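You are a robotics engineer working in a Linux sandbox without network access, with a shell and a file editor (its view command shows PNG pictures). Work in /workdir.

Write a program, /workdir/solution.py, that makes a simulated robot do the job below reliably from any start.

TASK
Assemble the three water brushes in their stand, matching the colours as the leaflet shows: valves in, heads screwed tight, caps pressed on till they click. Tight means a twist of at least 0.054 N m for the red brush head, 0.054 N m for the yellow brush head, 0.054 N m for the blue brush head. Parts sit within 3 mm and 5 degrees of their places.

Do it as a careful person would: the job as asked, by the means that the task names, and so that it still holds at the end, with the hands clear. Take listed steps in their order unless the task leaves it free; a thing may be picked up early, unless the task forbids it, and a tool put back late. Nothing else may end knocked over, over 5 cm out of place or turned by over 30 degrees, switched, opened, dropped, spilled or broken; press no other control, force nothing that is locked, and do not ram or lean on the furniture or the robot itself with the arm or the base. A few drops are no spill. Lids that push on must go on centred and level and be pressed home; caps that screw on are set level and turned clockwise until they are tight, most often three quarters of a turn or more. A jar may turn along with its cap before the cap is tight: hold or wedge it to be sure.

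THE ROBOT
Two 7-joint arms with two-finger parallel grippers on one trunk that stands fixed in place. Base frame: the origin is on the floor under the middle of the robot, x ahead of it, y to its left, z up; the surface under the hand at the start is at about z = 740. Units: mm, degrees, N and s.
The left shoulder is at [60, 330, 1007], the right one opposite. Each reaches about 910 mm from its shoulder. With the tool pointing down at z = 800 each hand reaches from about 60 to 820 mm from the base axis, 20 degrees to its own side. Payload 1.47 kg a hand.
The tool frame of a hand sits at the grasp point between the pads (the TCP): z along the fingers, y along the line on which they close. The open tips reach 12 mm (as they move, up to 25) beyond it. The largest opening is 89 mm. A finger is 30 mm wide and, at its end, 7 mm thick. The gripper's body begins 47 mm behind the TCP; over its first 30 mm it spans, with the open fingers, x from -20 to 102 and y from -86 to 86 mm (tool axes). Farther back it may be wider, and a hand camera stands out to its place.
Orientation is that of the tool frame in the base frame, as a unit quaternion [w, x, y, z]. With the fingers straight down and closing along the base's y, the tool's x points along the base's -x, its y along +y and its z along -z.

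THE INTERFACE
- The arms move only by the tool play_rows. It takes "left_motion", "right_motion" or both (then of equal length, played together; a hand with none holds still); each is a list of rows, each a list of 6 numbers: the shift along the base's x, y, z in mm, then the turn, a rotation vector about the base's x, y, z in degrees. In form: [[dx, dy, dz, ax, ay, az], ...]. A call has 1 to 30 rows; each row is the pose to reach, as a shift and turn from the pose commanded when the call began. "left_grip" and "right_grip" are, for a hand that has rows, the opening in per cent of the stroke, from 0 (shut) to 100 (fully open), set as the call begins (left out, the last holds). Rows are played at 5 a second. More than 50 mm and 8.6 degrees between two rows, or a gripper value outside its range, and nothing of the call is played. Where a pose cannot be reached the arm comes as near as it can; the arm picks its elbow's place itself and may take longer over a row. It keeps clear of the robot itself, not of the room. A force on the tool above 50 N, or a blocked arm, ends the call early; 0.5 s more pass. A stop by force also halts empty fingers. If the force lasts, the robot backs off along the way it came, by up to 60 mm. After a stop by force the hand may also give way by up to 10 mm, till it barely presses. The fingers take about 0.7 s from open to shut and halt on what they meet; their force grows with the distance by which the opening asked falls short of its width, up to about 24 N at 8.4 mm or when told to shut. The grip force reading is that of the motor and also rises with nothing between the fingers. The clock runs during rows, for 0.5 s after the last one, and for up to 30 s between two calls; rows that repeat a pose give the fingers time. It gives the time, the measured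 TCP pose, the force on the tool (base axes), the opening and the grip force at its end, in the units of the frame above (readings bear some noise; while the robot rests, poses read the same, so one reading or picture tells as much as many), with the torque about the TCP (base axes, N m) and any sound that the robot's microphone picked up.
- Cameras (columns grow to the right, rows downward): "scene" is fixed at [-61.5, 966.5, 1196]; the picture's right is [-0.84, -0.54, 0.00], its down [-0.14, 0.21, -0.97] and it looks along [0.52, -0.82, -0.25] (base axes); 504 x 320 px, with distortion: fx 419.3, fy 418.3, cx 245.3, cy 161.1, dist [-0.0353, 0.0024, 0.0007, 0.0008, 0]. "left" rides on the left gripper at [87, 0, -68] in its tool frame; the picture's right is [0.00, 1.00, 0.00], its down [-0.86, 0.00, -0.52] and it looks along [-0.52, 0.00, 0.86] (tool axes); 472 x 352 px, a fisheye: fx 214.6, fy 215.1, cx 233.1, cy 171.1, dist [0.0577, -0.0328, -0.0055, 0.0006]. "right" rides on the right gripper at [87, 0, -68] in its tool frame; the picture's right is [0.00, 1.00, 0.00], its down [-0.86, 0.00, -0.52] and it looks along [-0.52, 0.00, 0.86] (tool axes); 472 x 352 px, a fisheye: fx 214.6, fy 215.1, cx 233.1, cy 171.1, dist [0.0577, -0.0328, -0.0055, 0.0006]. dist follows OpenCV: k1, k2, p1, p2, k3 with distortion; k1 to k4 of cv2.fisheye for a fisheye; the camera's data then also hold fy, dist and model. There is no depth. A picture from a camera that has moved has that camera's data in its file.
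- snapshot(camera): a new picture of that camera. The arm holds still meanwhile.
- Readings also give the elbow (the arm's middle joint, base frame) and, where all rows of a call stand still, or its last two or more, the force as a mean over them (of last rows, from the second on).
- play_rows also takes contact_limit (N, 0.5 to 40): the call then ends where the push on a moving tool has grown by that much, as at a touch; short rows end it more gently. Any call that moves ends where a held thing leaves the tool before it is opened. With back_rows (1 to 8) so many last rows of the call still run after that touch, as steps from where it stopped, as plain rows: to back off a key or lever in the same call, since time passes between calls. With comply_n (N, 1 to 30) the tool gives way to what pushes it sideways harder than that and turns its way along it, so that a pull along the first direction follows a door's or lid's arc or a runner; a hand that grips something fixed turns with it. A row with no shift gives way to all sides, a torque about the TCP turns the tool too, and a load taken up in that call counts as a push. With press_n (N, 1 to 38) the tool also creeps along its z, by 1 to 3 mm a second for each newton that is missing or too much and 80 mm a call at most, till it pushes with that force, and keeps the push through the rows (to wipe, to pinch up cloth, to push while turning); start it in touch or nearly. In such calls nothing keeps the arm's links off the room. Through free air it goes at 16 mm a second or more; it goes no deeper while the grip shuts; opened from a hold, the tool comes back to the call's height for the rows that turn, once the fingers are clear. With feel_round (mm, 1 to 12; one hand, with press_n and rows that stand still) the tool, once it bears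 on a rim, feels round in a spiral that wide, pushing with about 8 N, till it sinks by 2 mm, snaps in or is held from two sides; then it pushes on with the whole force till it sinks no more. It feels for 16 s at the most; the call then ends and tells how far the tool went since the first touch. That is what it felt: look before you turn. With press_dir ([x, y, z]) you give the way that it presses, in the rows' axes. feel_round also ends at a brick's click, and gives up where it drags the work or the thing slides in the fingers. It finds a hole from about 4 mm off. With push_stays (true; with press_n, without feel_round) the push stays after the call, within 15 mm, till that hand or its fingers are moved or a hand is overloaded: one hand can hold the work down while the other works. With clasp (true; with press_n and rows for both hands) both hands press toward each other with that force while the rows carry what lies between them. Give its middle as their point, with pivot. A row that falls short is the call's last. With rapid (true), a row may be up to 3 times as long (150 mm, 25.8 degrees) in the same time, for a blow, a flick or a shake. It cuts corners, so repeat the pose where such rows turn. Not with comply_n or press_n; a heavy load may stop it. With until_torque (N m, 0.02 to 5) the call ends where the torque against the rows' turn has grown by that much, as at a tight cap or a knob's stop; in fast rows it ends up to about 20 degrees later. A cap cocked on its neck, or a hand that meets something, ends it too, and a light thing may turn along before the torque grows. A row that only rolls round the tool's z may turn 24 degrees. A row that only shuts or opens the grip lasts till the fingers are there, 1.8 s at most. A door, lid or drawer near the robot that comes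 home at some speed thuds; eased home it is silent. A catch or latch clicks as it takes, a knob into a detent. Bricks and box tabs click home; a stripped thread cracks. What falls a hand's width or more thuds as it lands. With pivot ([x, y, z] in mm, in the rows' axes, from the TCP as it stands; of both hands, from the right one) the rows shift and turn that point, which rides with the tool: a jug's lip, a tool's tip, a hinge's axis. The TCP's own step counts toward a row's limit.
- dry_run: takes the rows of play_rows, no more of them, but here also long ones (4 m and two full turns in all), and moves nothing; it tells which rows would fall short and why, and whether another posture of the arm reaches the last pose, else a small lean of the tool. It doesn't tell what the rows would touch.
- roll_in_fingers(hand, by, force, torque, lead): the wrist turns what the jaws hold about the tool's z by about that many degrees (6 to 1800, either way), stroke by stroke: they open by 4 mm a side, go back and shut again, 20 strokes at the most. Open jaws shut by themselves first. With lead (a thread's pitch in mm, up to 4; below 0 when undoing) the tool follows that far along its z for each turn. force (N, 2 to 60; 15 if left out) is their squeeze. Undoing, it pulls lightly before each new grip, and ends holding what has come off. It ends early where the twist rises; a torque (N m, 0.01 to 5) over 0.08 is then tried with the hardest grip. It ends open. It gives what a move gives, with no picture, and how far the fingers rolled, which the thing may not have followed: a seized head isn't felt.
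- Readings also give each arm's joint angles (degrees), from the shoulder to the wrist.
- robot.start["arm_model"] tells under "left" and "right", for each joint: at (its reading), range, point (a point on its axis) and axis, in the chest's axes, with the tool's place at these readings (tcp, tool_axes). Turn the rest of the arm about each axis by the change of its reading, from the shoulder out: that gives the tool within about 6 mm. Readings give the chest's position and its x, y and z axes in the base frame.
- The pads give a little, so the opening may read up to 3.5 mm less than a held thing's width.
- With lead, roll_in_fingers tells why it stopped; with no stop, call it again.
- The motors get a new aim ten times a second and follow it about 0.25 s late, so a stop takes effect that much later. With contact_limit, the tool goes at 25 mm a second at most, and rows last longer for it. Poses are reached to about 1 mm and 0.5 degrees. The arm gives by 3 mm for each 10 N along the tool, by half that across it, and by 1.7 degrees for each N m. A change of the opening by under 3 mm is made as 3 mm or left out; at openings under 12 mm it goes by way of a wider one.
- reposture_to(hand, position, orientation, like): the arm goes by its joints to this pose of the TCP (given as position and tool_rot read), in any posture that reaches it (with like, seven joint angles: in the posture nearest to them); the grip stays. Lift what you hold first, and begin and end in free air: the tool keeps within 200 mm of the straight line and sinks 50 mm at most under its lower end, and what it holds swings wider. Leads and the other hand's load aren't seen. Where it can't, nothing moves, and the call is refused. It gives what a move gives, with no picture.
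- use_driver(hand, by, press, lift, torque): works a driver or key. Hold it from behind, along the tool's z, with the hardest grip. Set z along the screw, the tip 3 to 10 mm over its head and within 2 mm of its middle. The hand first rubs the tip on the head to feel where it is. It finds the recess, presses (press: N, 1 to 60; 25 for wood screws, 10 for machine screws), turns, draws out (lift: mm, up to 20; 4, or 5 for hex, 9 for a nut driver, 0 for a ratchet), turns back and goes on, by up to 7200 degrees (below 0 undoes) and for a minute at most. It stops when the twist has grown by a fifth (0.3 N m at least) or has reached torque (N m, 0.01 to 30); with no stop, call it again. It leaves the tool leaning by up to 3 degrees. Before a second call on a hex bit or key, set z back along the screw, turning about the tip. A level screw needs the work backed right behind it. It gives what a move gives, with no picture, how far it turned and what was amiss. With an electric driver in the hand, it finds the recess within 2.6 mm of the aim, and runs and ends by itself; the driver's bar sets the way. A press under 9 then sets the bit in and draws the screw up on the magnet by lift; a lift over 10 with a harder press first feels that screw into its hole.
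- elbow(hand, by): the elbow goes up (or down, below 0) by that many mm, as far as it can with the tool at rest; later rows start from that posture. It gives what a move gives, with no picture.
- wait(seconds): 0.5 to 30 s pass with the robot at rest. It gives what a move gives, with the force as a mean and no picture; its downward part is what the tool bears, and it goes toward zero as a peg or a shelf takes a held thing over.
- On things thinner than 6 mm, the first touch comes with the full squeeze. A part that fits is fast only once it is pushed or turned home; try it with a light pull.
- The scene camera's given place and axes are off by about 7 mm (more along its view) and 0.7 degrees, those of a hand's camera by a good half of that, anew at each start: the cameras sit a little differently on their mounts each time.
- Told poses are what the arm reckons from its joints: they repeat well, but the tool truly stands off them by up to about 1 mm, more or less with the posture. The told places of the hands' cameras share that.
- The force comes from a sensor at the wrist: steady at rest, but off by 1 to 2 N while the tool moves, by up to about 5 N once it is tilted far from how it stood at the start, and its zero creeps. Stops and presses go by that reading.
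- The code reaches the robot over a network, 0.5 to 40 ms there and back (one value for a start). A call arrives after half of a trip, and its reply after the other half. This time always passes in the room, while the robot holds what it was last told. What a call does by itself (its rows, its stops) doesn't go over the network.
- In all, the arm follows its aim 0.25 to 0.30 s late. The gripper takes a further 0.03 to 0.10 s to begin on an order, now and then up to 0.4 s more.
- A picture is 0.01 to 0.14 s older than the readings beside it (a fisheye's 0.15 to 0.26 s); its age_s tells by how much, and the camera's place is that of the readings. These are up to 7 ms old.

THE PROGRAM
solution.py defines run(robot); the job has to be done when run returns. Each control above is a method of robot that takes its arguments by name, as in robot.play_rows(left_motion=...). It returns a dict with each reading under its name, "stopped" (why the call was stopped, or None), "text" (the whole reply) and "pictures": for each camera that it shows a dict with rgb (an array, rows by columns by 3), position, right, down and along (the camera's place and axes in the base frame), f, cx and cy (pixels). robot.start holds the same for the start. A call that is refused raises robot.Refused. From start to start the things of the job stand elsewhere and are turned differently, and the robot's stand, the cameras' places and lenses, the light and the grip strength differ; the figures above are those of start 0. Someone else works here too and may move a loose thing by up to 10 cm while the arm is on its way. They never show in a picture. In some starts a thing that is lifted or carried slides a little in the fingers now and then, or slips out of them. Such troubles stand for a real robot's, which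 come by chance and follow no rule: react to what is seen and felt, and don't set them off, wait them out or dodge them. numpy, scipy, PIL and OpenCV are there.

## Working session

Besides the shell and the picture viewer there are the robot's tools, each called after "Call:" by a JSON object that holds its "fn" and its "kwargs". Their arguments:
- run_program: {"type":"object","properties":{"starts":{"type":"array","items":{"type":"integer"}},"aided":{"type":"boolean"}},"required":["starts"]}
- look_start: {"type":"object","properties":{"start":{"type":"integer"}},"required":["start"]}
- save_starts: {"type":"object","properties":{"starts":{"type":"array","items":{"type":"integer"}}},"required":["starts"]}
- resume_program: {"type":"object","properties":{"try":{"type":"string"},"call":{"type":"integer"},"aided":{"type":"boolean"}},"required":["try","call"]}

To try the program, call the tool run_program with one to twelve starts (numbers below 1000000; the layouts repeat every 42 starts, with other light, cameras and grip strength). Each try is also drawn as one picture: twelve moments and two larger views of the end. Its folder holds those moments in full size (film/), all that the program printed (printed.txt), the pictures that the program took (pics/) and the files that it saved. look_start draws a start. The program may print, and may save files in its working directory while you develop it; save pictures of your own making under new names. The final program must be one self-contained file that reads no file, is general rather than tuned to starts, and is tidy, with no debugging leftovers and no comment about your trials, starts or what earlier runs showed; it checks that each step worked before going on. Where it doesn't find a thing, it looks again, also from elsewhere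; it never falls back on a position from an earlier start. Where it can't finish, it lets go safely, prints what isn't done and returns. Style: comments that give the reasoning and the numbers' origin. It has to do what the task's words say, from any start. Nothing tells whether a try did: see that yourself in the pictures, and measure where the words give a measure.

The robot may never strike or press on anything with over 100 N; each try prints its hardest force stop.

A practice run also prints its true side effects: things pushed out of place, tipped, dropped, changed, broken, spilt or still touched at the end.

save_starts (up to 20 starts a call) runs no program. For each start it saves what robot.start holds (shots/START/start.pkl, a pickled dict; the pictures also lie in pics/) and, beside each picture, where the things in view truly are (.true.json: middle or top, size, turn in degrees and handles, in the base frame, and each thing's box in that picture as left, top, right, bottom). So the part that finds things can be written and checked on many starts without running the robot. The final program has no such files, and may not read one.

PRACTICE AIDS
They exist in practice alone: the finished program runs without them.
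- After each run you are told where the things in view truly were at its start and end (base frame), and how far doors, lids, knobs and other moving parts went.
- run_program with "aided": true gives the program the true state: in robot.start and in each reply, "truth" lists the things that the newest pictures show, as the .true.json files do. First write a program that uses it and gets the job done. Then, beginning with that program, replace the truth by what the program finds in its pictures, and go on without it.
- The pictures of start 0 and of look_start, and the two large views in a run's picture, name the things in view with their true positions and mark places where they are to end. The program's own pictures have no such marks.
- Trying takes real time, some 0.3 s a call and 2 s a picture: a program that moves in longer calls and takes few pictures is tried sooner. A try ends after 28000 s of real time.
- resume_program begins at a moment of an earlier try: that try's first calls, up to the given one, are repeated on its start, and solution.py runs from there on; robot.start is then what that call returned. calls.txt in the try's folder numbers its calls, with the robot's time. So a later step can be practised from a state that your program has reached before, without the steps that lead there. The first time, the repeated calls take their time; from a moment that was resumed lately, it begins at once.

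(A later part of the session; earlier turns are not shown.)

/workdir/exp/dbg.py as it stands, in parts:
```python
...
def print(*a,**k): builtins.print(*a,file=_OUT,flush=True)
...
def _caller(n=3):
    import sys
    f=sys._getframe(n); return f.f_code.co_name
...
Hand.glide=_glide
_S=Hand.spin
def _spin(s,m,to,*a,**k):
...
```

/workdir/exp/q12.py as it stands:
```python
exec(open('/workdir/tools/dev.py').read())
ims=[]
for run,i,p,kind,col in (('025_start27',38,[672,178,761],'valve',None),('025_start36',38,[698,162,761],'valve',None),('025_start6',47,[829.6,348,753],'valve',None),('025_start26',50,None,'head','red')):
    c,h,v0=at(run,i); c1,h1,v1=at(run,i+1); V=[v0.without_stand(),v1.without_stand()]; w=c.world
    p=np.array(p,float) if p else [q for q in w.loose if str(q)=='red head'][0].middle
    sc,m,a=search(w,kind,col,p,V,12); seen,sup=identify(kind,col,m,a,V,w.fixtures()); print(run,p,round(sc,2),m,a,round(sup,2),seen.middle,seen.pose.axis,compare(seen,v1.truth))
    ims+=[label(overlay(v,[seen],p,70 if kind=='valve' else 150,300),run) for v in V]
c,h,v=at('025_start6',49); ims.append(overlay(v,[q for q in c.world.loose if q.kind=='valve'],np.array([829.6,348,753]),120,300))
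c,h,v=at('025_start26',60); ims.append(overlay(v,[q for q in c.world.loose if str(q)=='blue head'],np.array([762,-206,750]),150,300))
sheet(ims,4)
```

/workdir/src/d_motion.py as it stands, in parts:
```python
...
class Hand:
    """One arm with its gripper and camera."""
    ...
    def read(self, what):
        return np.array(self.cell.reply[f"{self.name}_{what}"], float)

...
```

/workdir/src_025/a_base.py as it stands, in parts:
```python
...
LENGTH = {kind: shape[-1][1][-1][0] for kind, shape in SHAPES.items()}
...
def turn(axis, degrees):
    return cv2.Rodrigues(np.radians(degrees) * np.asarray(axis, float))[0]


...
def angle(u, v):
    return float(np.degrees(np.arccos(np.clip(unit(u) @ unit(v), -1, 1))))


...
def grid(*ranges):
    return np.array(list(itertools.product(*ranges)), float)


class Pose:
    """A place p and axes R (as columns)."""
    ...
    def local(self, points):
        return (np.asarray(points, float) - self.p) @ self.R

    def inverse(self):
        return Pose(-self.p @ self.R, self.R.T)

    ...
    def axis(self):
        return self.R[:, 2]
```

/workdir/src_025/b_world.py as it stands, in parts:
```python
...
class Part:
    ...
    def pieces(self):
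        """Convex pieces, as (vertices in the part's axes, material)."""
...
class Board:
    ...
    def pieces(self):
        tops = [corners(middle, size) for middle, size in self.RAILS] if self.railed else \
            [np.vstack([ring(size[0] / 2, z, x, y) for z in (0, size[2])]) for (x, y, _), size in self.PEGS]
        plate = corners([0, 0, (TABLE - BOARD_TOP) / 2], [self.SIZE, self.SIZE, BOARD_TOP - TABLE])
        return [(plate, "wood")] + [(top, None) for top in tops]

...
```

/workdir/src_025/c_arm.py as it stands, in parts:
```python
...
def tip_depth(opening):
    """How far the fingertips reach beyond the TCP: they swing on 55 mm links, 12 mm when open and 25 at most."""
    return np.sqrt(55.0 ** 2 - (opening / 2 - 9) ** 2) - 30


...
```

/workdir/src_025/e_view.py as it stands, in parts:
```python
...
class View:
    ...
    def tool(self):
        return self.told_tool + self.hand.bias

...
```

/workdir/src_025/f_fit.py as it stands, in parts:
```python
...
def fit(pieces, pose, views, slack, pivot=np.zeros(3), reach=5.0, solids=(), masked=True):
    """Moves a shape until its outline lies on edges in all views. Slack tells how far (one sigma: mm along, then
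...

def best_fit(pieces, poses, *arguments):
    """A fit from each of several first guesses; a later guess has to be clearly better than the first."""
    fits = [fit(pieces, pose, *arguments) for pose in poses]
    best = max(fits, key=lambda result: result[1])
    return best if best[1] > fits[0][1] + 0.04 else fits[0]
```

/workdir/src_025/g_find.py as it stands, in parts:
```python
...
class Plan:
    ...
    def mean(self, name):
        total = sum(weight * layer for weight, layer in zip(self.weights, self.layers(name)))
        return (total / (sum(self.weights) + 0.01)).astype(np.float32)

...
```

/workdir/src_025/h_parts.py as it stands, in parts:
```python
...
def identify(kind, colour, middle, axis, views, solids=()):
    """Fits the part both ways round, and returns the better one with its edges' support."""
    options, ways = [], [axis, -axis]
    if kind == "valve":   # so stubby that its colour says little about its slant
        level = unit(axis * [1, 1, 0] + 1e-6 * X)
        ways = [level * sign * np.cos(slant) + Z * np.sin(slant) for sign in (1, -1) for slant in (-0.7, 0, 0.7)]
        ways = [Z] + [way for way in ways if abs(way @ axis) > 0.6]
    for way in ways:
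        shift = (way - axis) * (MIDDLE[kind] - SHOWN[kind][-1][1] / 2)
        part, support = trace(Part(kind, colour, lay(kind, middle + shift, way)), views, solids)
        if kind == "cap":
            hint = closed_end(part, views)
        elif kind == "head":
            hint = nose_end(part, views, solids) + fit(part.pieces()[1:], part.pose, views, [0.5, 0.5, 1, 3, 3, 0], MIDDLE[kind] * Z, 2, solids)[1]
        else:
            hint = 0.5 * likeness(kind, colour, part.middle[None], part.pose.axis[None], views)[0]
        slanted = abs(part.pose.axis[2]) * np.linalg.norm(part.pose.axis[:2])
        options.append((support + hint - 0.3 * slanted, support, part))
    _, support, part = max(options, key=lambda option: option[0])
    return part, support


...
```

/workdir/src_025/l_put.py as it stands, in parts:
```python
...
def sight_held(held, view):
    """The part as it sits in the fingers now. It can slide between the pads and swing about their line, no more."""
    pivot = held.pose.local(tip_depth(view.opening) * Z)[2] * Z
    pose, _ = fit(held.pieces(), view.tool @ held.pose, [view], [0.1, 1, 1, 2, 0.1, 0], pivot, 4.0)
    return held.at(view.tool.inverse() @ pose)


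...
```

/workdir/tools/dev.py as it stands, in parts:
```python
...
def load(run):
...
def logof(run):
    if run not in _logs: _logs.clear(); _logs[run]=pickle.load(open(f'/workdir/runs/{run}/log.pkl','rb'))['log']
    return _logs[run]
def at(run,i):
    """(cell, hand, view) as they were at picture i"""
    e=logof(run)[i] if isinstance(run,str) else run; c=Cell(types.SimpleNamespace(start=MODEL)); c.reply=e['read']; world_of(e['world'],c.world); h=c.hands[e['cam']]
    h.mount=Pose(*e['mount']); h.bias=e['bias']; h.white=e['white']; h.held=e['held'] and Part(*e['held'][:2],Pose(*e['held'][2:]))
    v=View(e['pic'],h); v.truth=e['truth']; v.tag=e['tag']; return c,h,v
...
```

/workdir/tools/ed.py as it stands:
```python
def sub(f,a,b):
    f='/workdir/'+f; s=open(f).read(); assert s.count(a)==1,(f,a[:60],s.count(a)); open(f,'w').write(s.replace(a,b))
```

View /workdir/v/a.png

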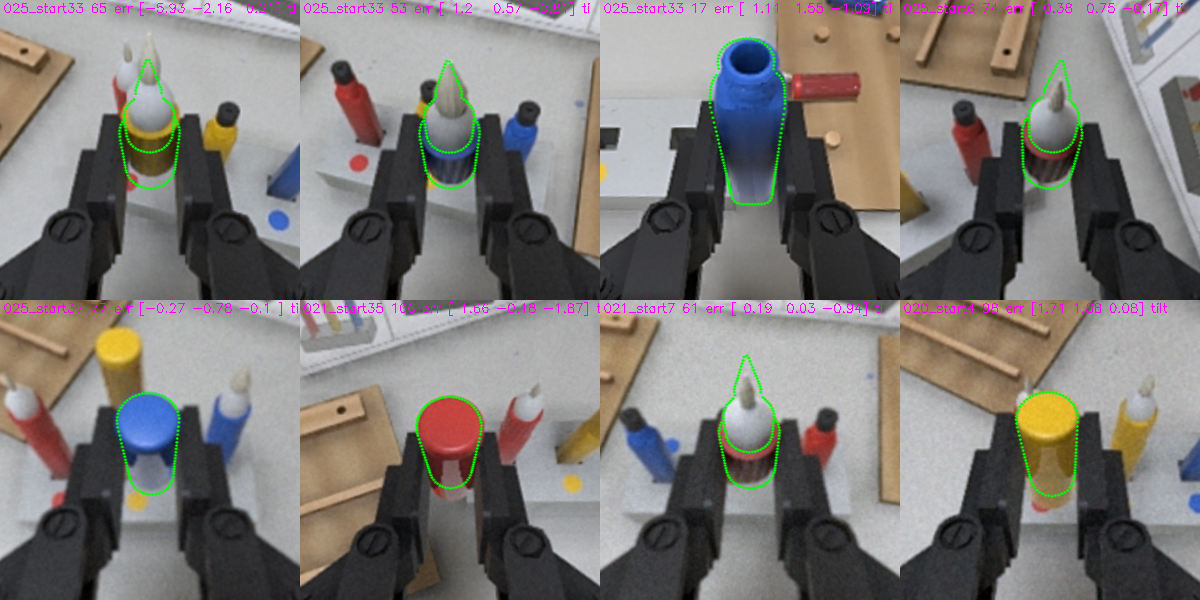

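```bash
cd /workdir && export OMP_NUM_THREADS=1 && cat > exp/h0.py <<'E'
exec(open('/workdir/tools/dev.py').read())
cases=[]
for f in sorted(glob.glob('/workdir/runs/02[45]_start*/log.pkl')):
    run=f.split('/')[3]
    if run in('024_start26',): continue
    L=logof(run)
    for i,e in enumerate(L):
        if e['held'] and e['tag']=='put' and e['truth'] and not(L[i-1]['held'] and L[i-1]['tag']=='put'): cases.append((run,i,e))
print(len(cases)); pickle.dump(cases,open('/tmp/held.pkl','wb'))
E
python exp/h0.py; cat > exp/h1.py <<'E'
exec(open('/workdir/tools/dev.py').read())
cases=pickle.load(open('/tmp/held.pkl','rb'))
def err(held,v):
    p=held.at(v.tool@held.pose); ts=[t for t in v.truth if 'centre' in t and p.kind in t['name'] and (p.colour or '') in t['name']]
    if not ts: return None
    L={'red':58,'yellow':60,'blue':63}[p.colour] if p.kind=='head' else LENGTH[p.kind]; m=p.pose(L/2*Z); t=min(ts,key=lambda t:np.linalg.norm(m-t['centre']))
    d=(m-t['centre'])@p.pose.R
    return np.abs([d[1],d[2],angle(p.pose.axis,Z)-t['tilt']]) if np.linalg.norm(d)<15 else None
def old(held,view):
    pivot = held.pose.local(tip_depth(view.opening) * Z)[2] * Z
    pose, _ = fit(held.pieces(), view.tool @ held.pose, [view], [0.1, 1, 1, 2, 0.1, 0], pivot, 4.0)
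    return held.at(view.tool.inverse() @ pose)
exec(open('/workdir/exp/h2.py').read())
res={}; rng=np.random.default_rng(1)
for run,i,e in cases[int(sys.argv[1])::int(sys.argv[2])]:
    c,h,v=at(e,0); H=h.held
    if err(H,v) is None: continue
    slid=H.at(Pose(H.pose.p-Z*rng.uniform(3,8),H.pose.R)); piv=slid.pose.local(tip_depth(v.opening)*Z)[2]*Z; a=rng.normal()*4
    slid=slid.at(slid.pose@Pose(piv-turn(X,a)@piv,turn(X,a)))
    for name,f in METHODS.items():
        for tag,H0 in (('real',H),('slid',slid)):
            r=err(f(H0,v),v); r=np.array([9,9,9.]) if r is None else r
            res.setdefault((H.kind,tag,name),[]).append(r)
for k in sorted(res):
    r=np.array(res[k]); print(k,len(r),'rms',np.sqrt((r**2).mean(0)),'max',r.max(0),'bad',int((r[:,0]>2.5).sum()))
E
cat > exp/h2.py <<'E'
def make(margin,slides=(0,3,6,9),swings=(0,-8,8)):
  def f(held,view):
    pivot = held.pose.local(tip_depth(view.opening) * Z)[2] * Z
    fits=[]
    for slide,swing in grid(slides,swings):
        R=turn(X,swing); g=view.tool@(held.pose@Pose(pivot-R@pivot,R)+slide*Z)
        p,s=fit(held.pieces(),g,[view],[0.1,1,1,2,0.1,0],pivot,4.0); fits.append((s-margin*(bool(slide)+0.6*bool(swing)),p))
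    return held.at(view.tool.inverse()@max(fits,key=lambda x:x[0])[1])
  return f
METHODS=dict(old=old,m08=make(0.08),m15=make(0.15))
E
time python exp/h1.py 0 1
```

```text
269
('barrel', 'real', 'm08') 69 rms [1.1  0.85 1.82] max [4.05 1.95 6.59] bad 4
('barrel', 'real', 'm15') 69 rms [0.81 0.82 1.14] max [4.05 1.95 5.48] bad 1
('barrel', 'real', 'old') 69 rms [0.64 0.81 0.69] max [1.57 1.95 1.72] bad 0
('barrel', 'slid', 'm08') 69 rms [3.32 1.64 2.9 ] max [6.5  3.7  8.44] bad 39
('barrel', 'slid', 'm15') 69 rms [4.09 1.88 2.93] max [9.34 3.94 6.61] bad 52
('barrel', 'slid', 'old') 69 rms [4.74 2.04 3.07] max [9.34 3.94 7.59] bad 59
('cap', 'real', 'm08') 66 rms [1.29 1.05 3.66] max [ 6.2   5.97 13.14] bad 2
('cap', 'real', 'm15') 66 rms [0.65 0.65 1.79] max [2.18 2.21 7.16] bad 0
('cap', 'real', 'old') 66 rms [0.49 0.64 0.78] max [1.66 2.21 3.75] bad 0
('cap', 'slid', 'm08') 66 rms [2.75 2.17 4.04] max [ 6.51  4.05 11.08] bad 31
('cap', 'slid', 'm15') 66 rms [3.21 2.45 4.3 ] max [ 6.94  5.16 11.08] bad 39
('cap', 'slid', 'old') 66 rms [4.69 2.67 3.82] max [ 8.36  5.39 11.08] bad 56
('head', 'real', 'm08') 66 rms [1.01 0.98 2.45] max [3.54 3.34 7.83] bad 2
('head', 'real', 'm15') 66 rms [0.97 0.87 2.15] max [3.54 2.52 7.83] bad 2
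('head', 'real', 'old') 66 rms [0.96 0.78 1.27] max [6.29 2.11 5.77] bad 1
('head', 'slid', 'm08') 66 rms [1.92 1.3  3.82] max [ 4.23  3.4  12.32] bad 14
('head', 'slid', 'm15') 66 rms [2.42 1.58 3.61] max [ 5.59  3.4  12.32] bad 26
('head', 'slid', 'old') 66 rms [5.17 2.15 3.18] max [11.38  4.55  8.58] bad 65
('valve', 'real', 'm08') 68 rms [0.56 0.61 1.49] max [2.31 2.03 7.49] bad 0
('valve', 'real', 'm15') 68 rms [0.56 0.6  0.89] max [2.31 2.03 5.08] bad 0
('valve', 'real', 'old') 68 rms [0.59 0.63 0.67] max [2.31 2.44 1.86] bad 0
('valve', 'slid', 'm08') 68 rms [1.25 1.71 3.59] max [2.64 3.94 9.54] bad 2
('valve', 'slid', 'm15') 68 rms [1.29 1.77 3.74] max [2.64 3.94 9.54] bad 2
('valve', 'slid', 'old') 68 rms [3.64 3.95 3.99] max [ 9.93  7.64 10.95] bad 21
real	3m2.849s
user	3m2.050s
sys	0m0.959s
```

```bash
cd /workdir && export OMP_NUM_THREADS=1 && cat > exp/h2.py <<'E'
def make(margin,poor,slides=(0,2.5,5,7.5,10)):
  def f(held,view):
    pivot = held.pose.local(tip_depth(view.opening) * Z)[2] * Z
    fits=[fit(held.pieces(),view.tool@(held.pose+slide*Z),[view],[0.1,1,1,2,0.1,0],pivot,4.0) for slide in slides]
    best=max(fits,key=lambda x:x[1])
    return held.at(view.tool.inverse()@(best if best[1]>fits[0][1]+margin and fits[0][1]<poor else fits[0])[0])
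  return f
METHODS=dict(a=make(0.1,1),b=make(0.15,1),c=make(0.1,0.35))
E
time python exp/h1.py 0 1
```

```text
('barrel', 'real', 'a') 69 rms [0.9  0.9  0.77] max [5.28 3.21 2.83] bad 1
('barrel', 'real', 'b') 69 rms [0.64 0.81 0.69] max [1.57 1.95 1.72] bad 0
('barrel', 'real', 'c') 69 rms [0.9  0.9  0.77] max [5.28 3.21 2.83] bad 1
('barrel', 'slid', 'a') 69 rms [3.43 1.78 2.78] max [9.34 4.29 6.61] bad 37
('barrel', 'slid', 'b') 69 rms [3.81 1.78 2.8 ] max [9.34 3.94 6.61] bad 47
('barrel', 'slid', 'c') 69 rms [3.82 1.76 2.89] max [9.34 3.94 6.61] bad 47
('cap', 'real', 'a') 66 rms [0.58 0.77 0.8 ] max [2.48 3.53 3.75] bad 0
('cap', 'real', 'b') 66 rms [0.49 0.64 0.78] max [1.66 2.21 3.75] bad 0
('cap', 'real', 'c') 66 rms [0.49 0.64 0.78] max [1.66 2.21 3.75] bad 0
('cap', 'slid', 'a') 66 rms [2.6  2.16 3.34] max [ 6.15  3.88 11.08] bad 27
('cap', 'slid', 'b') 66 rms [2.76 2.29 3.33] max [ 6.15  4.45 11.08] bad 30
('cap', 'slid', 'c') 66 rms [2.99 2.3  3.55] max [ 6.15  3.93 11.08] bad 36
('head', 'real', 'a') 66 rms [0.72 0.89 1.27] max [2.91 3.24 5.77] bad 1
('head', 'real', 'b') 66 rms [0.69 0.88 1.28] max [2.91 3.24 5.77] bad 1
('head', 'real', 'c') 66 rms [0.67 0.87 1.27] max [2.91 3.24 5.77] bad 1
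('head', 'slid', 'a') 66 rms [1.99 1.4  3.23] max [4.23 3.71 8.58] bad 17
('head', 'slid', 'b') 66 rms [2.15 1.44 3.22] max [4.23 3.71 8.58] bad 21
('head', 'slid', 'c') 66 rms [2.92 1.66 3.21] max [8.27 3.88 8.58] bad 36
('valve', 'real', 'a') 68 rms [0.59 0.63 0.67] max [2.31 2.44 1.86] bad 0
('valve', 'real', 'b') 68 rms [0.59 0.63 0.67] max [2.31 2.44 1.86] bad 0
('valve', 'real', 'c') 68 rms [0.59 0.63 0.67] max [2.31 2.44 1.86] bad 0
('valve', 'slid', 'a') 68 rms [1.36 1.74 3.89] max [ 3.23  3.88 10.95] bad 5
('valve', 'slid', 'b') 68 rms [1.36 1.77 3.87] max [ 3.23  3.88 10.95] bad 5
('valve', 'slid', 'c') 68 rms [1.58 2.42 3.9 ] max [ 4.84  6.98 10.95] bad 8
real	2m15.705s
user	2m12.968s
sys	0m1.091s
```

```bash
cd /workdir && export OMP_NUM_THREADS=1 && cat > /tmp/e4.py <<'E'
exec(open('tools/ed.py').read())
sub('src/f_fit.py','def best_fit(pieces, poses, *arguments):','def best_fit(pieces, poses, *arguments, clearly=0.04):')
sub('src/f_fit.py','fits[0][1] + 0.04','fits[0][1] + clearly')
sub('src/l_put.py','''    """The part as it sits in the fingers now. It can slide between the pads and swing about their line, no more."""
    pivot = held.pose.local(tip_depth(view.opening) * Z)[2] * Z
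    pose, _ = fit(held.pieces(), view.tool @ held.pose, [view], [0.1, 1, 1, 2, 0.1, 0], pivot, 4.0)
''','''    """The part as it sits in the fingers now. It can slide between the pads, mostly toward their tips, and swing
    about their line, no more."""
    pivot = held.pose.local(tip_depth(view.opening) * Z)[2] * Z
    slid = [view.tool @ (held.pose + by * Z) for by in (0, 2.5, 5, 7.5, 10)]
    pose, _ = best_fit(held.pieces(), slid, [view], [0.1, 1, 1, 2, 0.1, 0], pivot, 4.0, clearly=0.15)
''')
sub('src/h_parts.py','''        ways = [Z] + [way for way in ways if abs(way @ axis) > 0.6]
''','''        ways = [Z] + [way for way in ways if abs(way @ axis) > 0.6]
    if kind == "head" and abs(axis[2]) < 0.3:   # its coloured stretch looks nearly square, so it may lie crosswise too
        ways += [turn(Z, 90) @ way for way in ways]
''')
sub('exp/dbg.py','''_S=Hand.spin''','''_GR=Hand.grip
def _grip(s,o):
    _GR(s,o)
    if _caller(2) in('pick','take_out') and o==0: print('     shut',s.opening)
Hand.grip=_grip
_S=Hand.spin''')
E
python /tmp/e4.py; python exp/q12.py; cat exp/v1.py | head -30; grep -l -i crack runs/0*/trace.txt
```

```text
025_start27 [672. 178. 761.] 0.47 [690.99 165.72 744.83] [-0.93 -0.37  0.01] 0.24 [689.7  166.35 746.89] [-0.98 -0.21  0.  ] err [ -9.34 -92.23  -8.11] tilt 90/90 dyaw -58.1
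025_start36 [698. 162. 761.] 0.0 [702. 150. 761.] [-0.5   0.87  0.  ] 0.21 [702.32 152.34 761.45] [-0.26  0.97 -0.  ] err [ 44.83 -74.59   6.45] tilt 90/90 dyaw -18.2
025_start6 [829.6 348.  753. ] 0.87 [829.62 348.95 754.33] [-0.    0.01  1.  ] 0.95 [829.57 347.92 753.33] [-0. -0.  1.] err [0.57 0.92 0.33] tilt 0/0 dyaw 0.0
025_start26 [ 612.44 -273.69  758.33] 0.7 [ 608.2  -268.74  758.26] [0.24 0.97 0.  ] 0.3 [ 606.25 -271.23  759.01] [ 0.94 -0.34  0.  ] err [-5.95  4.38  1.01] tilt 90/90 dyaw 5.0
exec(open('/workdir/tools/dev.py').read())
import os
kinds=sys.argv[1].split(','); ims=[]; n=bad=0; sups=[]
for cs in pickle.load(open('v/cases.pkl','rb')):
    if cs['kind'] not in kinds or not all(a in cs['run'] for a in sys.argv[2:]): continue
    V=[at(e,0) for e in cs['es']]; w=V[0][0].world; V=[v for _,_,v in V]
    part=min([p for p in w.loose if p.kind==cs['kind']],key=lambda p:np.linalg.norm(p.middle-cs['p']))
    ts=[t for v in V for t in v.truth or [] if 'centre' in t and cs['kind'] in t['name'] and (cs['colour'] or '') in t['name'] and np.linalg.norm(t['centre']-cs['p'])<(45 if cs['kind']=='head' else 20)]
    tag=f"{cs['run'][1:3]}/{cs['run'][9:]}/{cs['i']}"; res='gone'; seen=None; sc=[]
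    V=[v.without_stand() for v in V]
    s1,m,a=search(w,part.kind,part.colour,part.middle,V[:1],12)
    prior=part.middle
    if s1>0.4: part.pose=lay(part.kind,m,a)
    s2,m,a=max((search(w,part.kind,part.colour,p,V,sp) for p,sp in((part.middle,6),(prior,12))),key=lambda r:r[0]); sc=[s1,s2]
    seen,sup=identify(part.kind,part.colour,m,a,V,w.fixtures()); res=f'sup {sup:.2f} '+(compare(seen,ts) if ts else '')
    if s2<0.4 or sup<(0.5 if part.kind=='valve' else 0.4): seen=None; res='gone '+res
    ok=False
    if ts and seen is not None:
        L={'red':58,'yellow':60,'blue':63}[seen.colour] if seen.kind=='head' else LENGTH[seen.kind]; t=min(ts,key=lambda t:np.linalg.norm(seen.pose(L/2*Z)-t['centre']))
        tilt=angle(seen.pose.axis,Z); dy=(heading_of(seen.pose.axis)-t['yaw'])%180-90
        ok=sup>=0.4 and np.linalg.norm(seen.pose(L/2*Z)-t['centre'])<(3.2 if seen.kind=='barrel' else 2.2) and abs(tilt-t['tilt'])<10 and (abs(dy)<8 or not 20<tilt<160); sups.append(sup)
    if not ts: ok=seen is None or sup<0.4; res='NOTHING '+res
    n+=1; bad+=not ok
    if not ok or ts and sup<0.72 or not ts and sup>0.4: print(tag,part,cs['p'],np.round(sc,2),res,'' if ok else 'BAD')
    if not ok or 'ALL' in os.environ and ts and ts[0]['tilt']>20:
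        for v in V: ims.append(label(overlay(v,[seen] if seen else [],cs['p'],45 if cs['kind']=='valve' else 110,150),tag))
print(n,'bad',bad,'support',np.percentile(sups,[0,10,50]))
if ims: sheet(ims[:72],8)
```

```bash
cd /workdir && ls && cat build.sh && wc -l src/*.py && diff -r src src_025 | head -150
```

```text
__pycache__
build.sh
exp
pics
runs
shots
solution.py
src
src_021
src_023
src_024
src_025
start0
tools
v
#!/bin/sh
# build.sh [extra files]: concatenates src and the extras into solution.py
cd /workdir && cat src/*.py "$@" > solution.py && python -m py_compile solution.py && wc -l solution.py
   128 src/a_base.py
   189 src/b_world.py
   128 src/c_arm.py
   268 src/d_motion.py
   112 src/e_view.py
   100 src/f_fit.py
   179 src/g_find.py
   203 src/h_parts.py
   234 src/i_plan.py
    84 src/j_survey.py
   147 src/k_pick.py
   130 src/l_put.py
    98 src/m_fasten.py
   190 src/n_job.py
  2190 total
diff -r src/d_motion.py src_025/d_motion.py
5d4
< TRUNK = np.array([[-50.0, 0, 1007, 100]])   # a ball round its top, which a forearm that comes from behind would meet
53c52
<         """The least gap of the whole arm to the table's things, to the other arm, to its own hand and to the trunk."""
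---
>         """The least gap of the whole arm to the table's things, to the other arm and to its own hand."""
58c57
<                    gap(tool[::2], links[:6]), gap(links[:-1], TRUNK))
---
>                    gap(tool[::2], links[:6]))
diff -r src/f_fit.py src_025/f_fit.py
96c96
< def best_fit(pieces, poses, *arguments, clearly=0.04):
---
> def best_fit(pieces, poses, *arguments):
100c100
<     return best if best[1] > fits[0][1] + clearly else fits[0]
---
>     return best if best[1] > fits[0][1] + 0.04 else fits[0]
diff -r src/h_parts.py src_025/h_parts.py
135,136d134
<     if kind == "head" and abs(axis[2]) < 0.3:   # its coloured stretch looks nearly square, so it may lie crosswise too
<         ways += [turn(Z, 90) @ way for way in ways]
diff -r src/l_put.py src_025/l_put.py
61,62c61
<     """The part as it sits in the fingers now. It can slide between the pads, mostly toward their tips, and swing
<     about their line, no more."""
---
>     """The part as it sits in the fingers now. It can slide between the pads and swing about their line, no more."""
64,65c63
<     slid = [view.tool @ (held.pose + by * Z) for by in (0, 2.5, 5, 7.5, 10)]
<     pose, _ = best_fit(held.pieces(), slid, [view], [0.1, 1, 1, 2, 0.1, 0], pivot, 4.0, clearly=0.15)
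---
>     pose, _ = fit(held.pieces(), view.tool @ held.pose, [view], [0.1, 1, 1, 2, 0.1, 0], pivot, 4.0)
```

```bash
cd /workdir && cat src/a_base.py src/b_world.py src/c_arm.py
```

```text
"""Assembles three water brushes in their stand, in the leaflet's order: barrels, valves, heads, caps.

Lengths are in mm and angles in degrees, in the base frame unless said otherwise.
"""
import copy
import functools
import itertools

import cv2
import numpy as np
from scipy.optimize import least_squares
from scipy.spatial.transform import Rotation

HANDS = ("left", "right")
COLOURS = ("red", "yellow", "blue")
X, Y, Z = np.eye(3)

# Sizes of the things, measured on rectified close-up pictures and by touch.
TABLE = 740.0
BOARD_TOP = TABLE + 9
STAND_SIZE = np.array([176.0, 72.0, 36.0])
STAND_TOP = TABLE + STAND_SIZE[2]
SOCKET_SIZE = np.array([21.0, 16.0])
SOCKET_DEPTH = 28.0
SOCKET_PITCH = 56.0
DOT_OFFSET = 25.0          # from a socket to its coloured dot
DOT_RADIUS = 7.5
DOT_HEIGHT = 0.5           # the dots are stickers that stand a little proud
STAND_OFFSET = 4.0         # from the row of sockets to the stand's middle, toward the dots
LEAFLET_SIZE = np.array([420.0, 297.0])
LEAFLET_LEAN = 27.0

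# The parts as convex pieces: a material ("own" is the part's colour) and (height, radius) pairs, counted from the end
# that goes down. The barrel's flat body is given apart; only its neck is round.
BARREL_BODY = np.array([20.0, 15.0, 90.5])
BORE_RADIUS = 4.2
SHAPES = {
    "barrel": [("own", [(90, 6.5), (102, 6.5)])],
    "valve": [("dark", [(0, 2.3), (1.8, 3.6), (10, 3.6)]), ("dark", [(10, 5.7), (19.3, 5.7), (20, 5)]), ("dark", [(20, 1.7), (22, 1.7)])],
    "head": [("own", [(0, 10), (26.5, 10)]), (None, [(26.5, 7.7), (36, 7.7), (44, 3.4)]), (None, [(44, 3.2), (48, 3.6), (60, 0.5)])],
    "cap": [("own", [(0, 9.5), (47.5, 9.6), (49, 8.6)])],
}
KINDS = list(SHAPES)
LENGTH = {kind: shape[-1][1][-1][0] for kind, shape in SHAPES.items()}
MIDDLE = {"barrel": 51.0, "valve": 13.0, "head": 13.25, "cap": 24.5}   # of the piece that shows the part's colour


class Trouble(Exception):
    """A step did not work out; the caller looks again or gives up."""


def unit(v):
    v = np.asarray(v, float)
    return v / np.sqrt((v * v).sum(axis=-1, keepdims=True))


def turn(axis, degrees):
    return cv2.Rodrigues(np.radians(degrees) * np.asarray(axis, float))[0]


def turn_between(R_from, R_to):
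    """The rotation vector, in degrees about the base's axes, that takes one orientation to the other."""
    return Rotation.from_matrix(R_to @ R_from.T).as_rotvec(degrees=True)


def heading(degrees):
    return turn(Z, degrees)[:, 0]


def heading_of(v):
    return float(np.degrees(np.arctan2(v[1], v[0])))


def angle(u, v):
    return float(np.degrees(np.arccos(np.clip(unit(u) @ unit(v), -1, 1))))


def frame(z, x_near):
    """Axes with the given z, and with x as near to x_near as it can be."""
    z = unit(z)
    x = unit(x_near - z * (x_near @ z))
    return np.column_stack([x, np.cross(z, x), z])


def grid(*ranges):
    return np.array(list(itertools.product(*ranges)), float)


class Pose:
    """A place p and axes R (as columns)."""

    def __init__(self, p, R):
        self.p, self.R = np.asarray(p, float), np.asarray(R, float)

    def __call__(self, local):
        return np.asarray(local, float) @ self.R.T + self.p

    def __matmul__(self, other):
        return Pose(self(other.p), self.R @ other.R)

    def __add__(self, shift):
        return Pose(self.p + shift, self.R)

    def __sub__(self, shift):
        return Pose(self.p - shift, self.R)

    def local(self, points):
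        return (np.asarray(points, float) - self.p) @ self.R

    def inverse(self):
        return Pose(-self.p @ self.R, self.R.T)

    def nudged(self, change):
        """Shifted by change[:3] and turned by change[3:] (degrees), both in its own axes."""
        return self @ Pose(change[:3], turn(change[3:], 1.0))

    def spun(self, clockwise):
        """Turned about the vertical."""
        return Pose(self.p, turn(Z, -clockwise) @ self.R)

    def toward(self, other, share):
        return Pose(self.p + share * (other.p - self.p), turn(turn_between(self.R, other.R), share) @ self.R)

    @property
    def axis(self):
        return self.R[:, 2]


# ---------------------------------------------------------------- what stands on the table

class Solid:
    """A box, or a cylinder along its z, by its middle and half sizes."""

    def __init__(self, pose, half, round_=False):
        self.pose, self.half, self.round = pose, np.array(half, float), round_

    @property
    def reach(self):
        """From its middle along the base's axes."""
        return np.abs(self.pose.R) @ self.half

    def distance(self, points):
        """Below 0 for points inside."""
        x, y, z = np.abs(self.pose.R.T @ (points - self.pose.p).T)
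        if self.round:
            x, y = np.sqrt(x * x + y * y), -np.inf
        x, y, z = x - self.half[0], y - self.half[1], z - self.half[2]
        outside = np.sqrt(np.maximum(x, 0) ** 2 + np.maximum(y, 0) ** 2 + np.maximum(z, 0) ** 2)
        return outside + np.minimum(np.maximum(np.maximum(x, y), z), 0)

    def blocks(self, points, eye):
        """Which points the solid, taken as a box, hides from the eye. Points on its near faces are not hidden."""
        start = self.pose.local(eye)
        way = self.pose.local(points) - start + 1e-9
        a, b = (-self.half - start) / way, (self.half - start) / way
        enter, leave = np.minimum(a, b).max(axis=1), np.maximum(a, b).min(axis=1)
        return (enter < leave) & (enter < 0.99) & (leave > 0)


class Heap(Solid):
    """Something of unknown shape, by the cells of a plan that it covers. Its height isn't seen, so it is taken as that
    of a crumpled shirt: 25 mm at its edge, and 65 mm farther in."""

    def __init__(self, plan, covered):
        low, high = plan.points[covered].min(axis=0) * [1, 1, 0] + TABLE * Z, plan.points[covered].max(axis=0) * [1, 1, 0] + (TABLE + 65) * Z
        super().__init__(Pose((low + high) / 2, np.eye(3)), (high - low) / 2)
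        outside, inside = (cv2.distanceTransform(cells.astype(np.uint8), cv2.DIST_L2, 5) for cells in (~covered, covered))
        self.corner, self.step, self.outside = plan.LOW, plan.step, (outside - inside) * plan.step

    def distance(self, points):
        outside = sample(self.outside, (points[:, :2] - self.corner)[:, ::-1] / self.step)
        above = points[:, 2] - TABLE - np.clip(25 - outside, 25, 65)
        return np.hypot(np.maximum(outside, 0), np.maximum(above, 0)) + np.minimum(np.maximum(outside, above), 0)


def block(pose, middle, size, round_=False):
    return Solid(Pose(pose(middle), pose.R), np.array(size) / 2, round_)


def ring(radius, z=0.0, x=0.0, y=0.0):
    around = np.arange(24) * np.pi / 12
    return np.column_stack([x + radius * np.cos(around), y + radius * np.sin(around), np.full(24, z)])


def corners(middle, size):
    return np.array(middle) + grid(*[(-0.5, 0.5)] * 3) * size


class Part:
    """A barrel, valve, head or cap. Its pose sits on the end that goes down, with z toward the other end."""

    def __init__(self, kind, colour, pose):
        self.kind, self.colour, self.pose = kind, colour, pose

    def __str__(self):
        return self.kind if self.kind == "valve" else f"{self.colour} {self.kind}"

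    def at(self, pose):
        return Part(self.kind, self.colour, pose)

    @property
    def middle(self):
        """The middle of the piece that shows the part's colour."""
        return self.pose(MIDDLE[self.kind] * Z)

    def pieces(self):
        """Convex pieces, as (vertices in the part's axes, material)."""
        out = [(np.vstack([ring(radius, z) for z, radius in profile]), self.colour if material == "own" else material)
               for material, profile in SHAPES[self.kind]]
        if self.kind == "barrel":   # its long edges are rounded by 4.5 mm, its ends by 3 mm
            x, y, half = BARREL_BODY / 2 - [4.5, 4.5, 0]
            body = [ring(radius, half + end * (half - short), sx * x, sy * y)[::2]
                    for sx, sy, end in grid(*[(-1, 1)] * 3) for radius, short in ((4.5, 3), (3.6, 0.9), (1.5, 0))]
            out.append((np.vstack(body), self.colour))
        return out

    def vertices(self):
        return self.pose(np.vstack([vertices for vertices, _ in self.pieces()]))

    def solids(self):
        out = []
        for _, profile in SHAPES[self.kind]:
            (bottom, _), (top, radius) = np.min(profile, axis=0), np.max(profile, axis=0)
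            out.append(block(self.pose, [0, 0, (bottom + top) / 2], [2 * radius, 2 * radius, top - bottom], True))
        if self.kind == "barrel":
            out.append(block(self.pose, [0, 0, BARREL_BODY[2] / 2], BARREL_BODY))
        return out

    def balls(self):
        """Rows of (x, y, z, radius) that cover the part."""
        along = np.linspace(6, LENGTH[self.kind] - 6, 6)
        return np.column_stack([self.pose(np.outer(along, Z)), np.full(6, 7.0 if self.kind == "valve" else 11.0)])


class Board:
    """A parts board, by the middle of its top: it carries either two rails and a bar, or six pegs."""
    SIZE = 200.0
    RAILS = [((-60, 0, 6), (8, 168, 12)), ((-5, 0, 6), (8, 168, 12)), ((75, 0, 7), (24, 160, 14))]
    PEGS = [((x, y, 4), (12, 12, 8)) for x in (-50, 50) for y in (-61, 0, 61)]

    def __init__(self, pose, railed):
        self.pose, self.railed = pose, railed

    def pieces(self):
        tops = [corners(middle, size) for middle, size in self.RAILS] if self.railed else \
            [np.vstack([ring(size[0] / 2, z, x, y) for z in (0, size[2])]) for (x, y, _), size in self.PEGS]
        plate = corners([0, 0, (TABLE - BOARD_TOP) / 2], [self.SIZE, self.SIZE, BOARD_TOP - TABLE])
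        return [(plate, "wood")] + [(top, None) for top in tops]

    def solids(self):
        plate = block(self.pose, [0, 0, -20], [self.SIZE, self.SIZE, 40])   # into the table: nothing lies under it
        return [plate] + [block(self.pose, middle, size, not self.railed)
                          for middle, size in (self.RAILS if self.railed else self.PEGS)]


class World:
    """What the robot believes about the table."""

    def __init__(self):
        self.stand = None      # Pose on the middle socket's mouth: x toward the blue socket or the red, y toward the dots
        self.slots = {}        # colour -> x of its socket in the stand's axes
        self.leaflet = None    # Pose on the middle of its lower edge: y up the sheet, z out of its face
        self.boards = []
        self.clutter = []      # solids round things that are no part of the job
        self.loose = []        # parts on the table
        self.built = {colour: [] for colour in COLOURS}   # kinds in each socket, from the bottom up
        self.fast = set()      # those of them, as (kind, colour), that are felt to be home
        self.mistaken = []     # places where something looked like a part from afar, but not from near

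    def socket(self, colour):
        return Pose(self.stand([self.slots[colour], 0, 0]), self.stand.R)

    def seat(self, kind, colour):
        """Where a part sits when it is home."""
        above_floor = {"barrel": 0, "valve": 92, "head": 90, "cap": 117}[kind]
        return self.socket(colour) + Z * (above_floor - SOCKET_DEPTH)

    def brush_solids(self, but=None):
        out = []
        for colour, kinds in self.built.items():
            for kind in kinds if colour != but else ():
                # A head that is not yet screwed down stands up to 12 mm higher.
                for lift in (0, 12) if kind == "head" and (kind, colour) not in self.fast else (0,):
                    out += Part(kind, colour, self.seat(kind, colour) + Z * lift).solids()
        return out

    def fixtures(self):
        out = []
        if self.leaflet is not None:
            out.append(block(self.leaflet, [0, LEAFLET_SIZE[1] / 2, -40], [*LEAFLET_SIZE, 80]))
        if self.stand is not None:
            out.append(block(self.stand, [0, STAND_OFFSET, -STAND_SIZE[2] / 2], STAND_SIZE))
        return out

    def supports(self):
        return self.fixtures() + [solid for board in self.boards for solid in board.solids()]

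    def solids(self, skip=(), skip_brush=None):
        things = [solid for thing in self.boards + self.loose if thing not in skip for solid in thing.solids()]
        return things + self.clutter + self.fixtures() + self.brush_solids(but=skip_brush)


def near(solids, point, within):
    return [solid for solid in solids if solid.distance(point[None])[0] < within]


def clearance(balls, solids, table=True):
    """The least gap between balls, as rows of (x, y, z, radius), and the solids or the table."""
    centres, radii = balls[:, :3], balls[:, 3]
    least = float((centres[:, 2] - radii).min() - TABLE) if table else 60.0
    low, high = (centres - radii[:, None]).min(axis=0), (centres + radii[:, None]).max(axis=0)
    for solid in solids:
        if (np.maximum(low - solid.pose.p, solid.pose.p - high) - solid.reach).max() < least:
            least = min(least, float((solid.distance(centres) - radii).min()))
    return least


# ---------------------------------------------------------------- the robot's shape and joints

STROKE = 88.8
FINGER_HALF_WIDTH = 15.0


def tip_depth(opening):
    """How far the fingertips reach beyond the TCP: they swing on 55 mm links, 12 mm when open and 25 at most."""
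    return np.sqrt(55.0 ** 2 - (opening / 2 - 9) ** 2) - 30


@functools.lru_cache
def finger_balls(opening):
    """Points on both fingers, in tool axes: 7 mm thick over the last 12 mm, and 13 mm thick behind that."""
    across = np.linspace(-FINGER_HALF_WIDTH, FINGER_HALF_WIDTH, 9)
    outline = [(0, 0), (3.5, 0), (7, 0), (0, 6), (7, 6), (0, 12), (7, 12), (13, 12), (0, 20), (13, 20),
               (0, 30), (13, 30), (0, 45), (13, 45)]
    return np.array([(x, side * (opening / 2 + out), tip_depth(opening) - back, 0)
                     for x in across for side in (-1, 1) for out, back in outline])


@functools.lru_cache
def palm_balls(opening):
    """The rest of the hand, as the other hand's camera shows it: knuckles, body, a box on its back, the camera."""
    tip = tip_depth(opening)
    balls = [(x, side * (opening / 2 + out), tip - back, 9) for side in (-1, 1)
             for x, out, back in ((0, 16, 52), (0, 28, 63), (0, 38, 70), (0, 46, 75), (-8, 7, 58), (8, 7, 58))]
    balls += [(x, y, -63, 14) for x in (-12, 12) for y in (-42, -21, 0, 21, 42)]
    balls += [(0, y, z, r) for y in (-26, 0, 26) for z, r in ((-85, 31), (-115, 36), (-150, 39))]
    balls += [(-46, y, z, 18) for y in (-9, 9) for z in (-100, -120)]
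    balls += [(96, 0, -88, 24), (68, 0, -110, 12), (0, 0, -190, 56), (0, 0, -245, 48)]
    return np.array(balls, float)


def finger_boxes(opening):
    """Corners of the convex pieces that hide part of the hand's own picture: tips, fingers, knuckles and links."""
    tip, half = tip_depth(opening), opening / 2
    spans = [((-15, 15), (half, half + 7), (tip - 12, tip)), ((-15, 15), (half, half + 13), (tip - 48, tip - 12)),
             ((-18, 18), (half, half + 19), (tip - 64, tip - 46)), ((-9, 9), (half, half + 34), (tip - 80, tip - 55)),
             ((-9, 9), (half, half + 58), (tip - 85, tip - 68))]
    return [grid(*span) * [1, side, 1] for span in spans for side in (-1, 1)]


def placed(balls, pose):
    return np.column_stack([pose(balls[:, :3]), balls[:, 3]])


class Arm:
    """Forward and inverse kinematics from the robot's own description of its joints."""

    def __init__(self, model, chest):
        self.at, self.range = np.array(model["at"]), np.array(model["range"])
        self.range[5, 0] += 11   # with the wrist bent back nearly all the way, the robot often picks a posture of its own
        self.points, self.axes = np.array(model["point"]) + chest, unit(model["axis"])
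        self.tool = Pose(np.array(model["tcp"]) + chest,
                         Rotation.from_matrix(np.array(model["tool_axes"]).T).as_matrix())

    def chain(self, joints):
        """The tool's pose, and each joint's point and axis."""
        R, shift, points, axes = np.eye(3), np.zeros(3), np.empty((7, 3)), np.empty((7, 3))
        for i, change in enumerate(joints - self.at):
            points[i], axes[i] = R @ self.points[i] + shift, R @ self.axes[i]
            R = R @ turn(self.axes[i], change)
            shift = points[i] - R @ self.points[i]
        return Pose(shift, R) @ self.tool, points, axes

    def solve(self, pose, seed, margin=6.0):
        """Joints near the seed that reach the pose (damped least squares; 1 radian counts as 200 mm), or None."""
        joints, best = np.array(seed, float), np.inf
        for step in range(60):
            tool, points, axes = self.chain(joints)
            error = np.r_[pose.p - tool.p, 200 * cv2.Rodrigues(pose.R @ tool.R.T)[0].ravel()]
            size = np.linalg.norm(error)
            if size < 0.3:
                return joints
            if step % 8 == 7:
                if size > 0.9 * best:
                    break
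                best = size
            J = np.vstack([np.cross(axes, tool.p - points).T, 200 * axes.T])
            change = J.T @ np.linalg.solve(J @ J.T + 150 * np.eye(6), error * min(1, 130 / size))
            joints = np.clip(joints + np.degrees(change), self.range[:, 0] + margin, self.range[:, 1] - margin)
        return None

    def may_reach(self, pose):
        """By the arm's model the wrist is 247 mm behind the TCP and 76 mm off its axis, and 648 mm from the shoulder
        at full stretch."""
        x, y, z = pose.local(self.points[0])
        return np.hypot(np.hypot(x, y) - 76, z + 247) < 646

    def postures(self, pose, near):
        """Several ways to reach a pose: from the given joints, and from each way that the wrist can fold."""
        if not self.may_reach(pose):
            return []
        to_tool = pose.p - self.points[0]
        seeds = [near]
        for roll, bend in ((0, 60), (0, -40), (-85, 60), (85, 60), (-85, -50), (85, -50)):
            seed = np.array([heading_of(to_tool) * self.axes[0][2], 25, 0, 100, roll, bend, 0])
            tool, _, axes = self.chain(seed)
            seed[6] = np.degrees(np.arctan2(np.cross(tool.R[:, 0], pose.R[:, 0]) @ axes[6], tool.R[:, 0] @ pose.R[:, 0]))
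            seeds.append(seed)
            if abs(seed[6]) > 120:
                seeds.append(np.r_[seed[:6], -np.sign(seed[6]) * 150])
        found = []
        for seed in seeds:
            joints = self.solve(pose, seed, margin=14)
            if joints is not None and all(np.abs(joints - other).max() > 15 for other in found):
                found.append(joints)
        return found

    def strain(self, joints):
        """A cost, in degrees of travel, of postures that leave little room: near a limit, stretched, or with the
        elbow low or near the trunk."""
        room = np.minimum(joints - self.range[:, 0], self.range[:, 1] - joints)
        elbow = self.chain(joints)[1][3]
        return 4 * np.maximum(35 - room, 0).sum() + 6 * max(45 - joints[3], 0) \
            + 2 * max(60 - elbow[2] + self.points[0][2], 0) + max(200 - np.hypot(*elbow[:2]), 0)

    def balls(self, joints):
        """The links from the shoulder to the wrist. The forearm runs along the fifth axis, off the elbow's line, and
        ends in a housing whose corners stand out by 80 mm."""
        _, points, axes = self.chain(joints)
        forearm = points[4] - axes[4] * ((points[4] - points[3]) @ axes[4])
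        spans = ((points[1], points[3], 68, 5), (points[3], forearm, 62, 2), (forearm, points[4], 54, 8),
                 (points[4], points[4], 84, 1))
        return np.vstack([np.column_stack([np.linspace(a, b, n), np.full(n, r)]) for a, b, r, n in spans])
```

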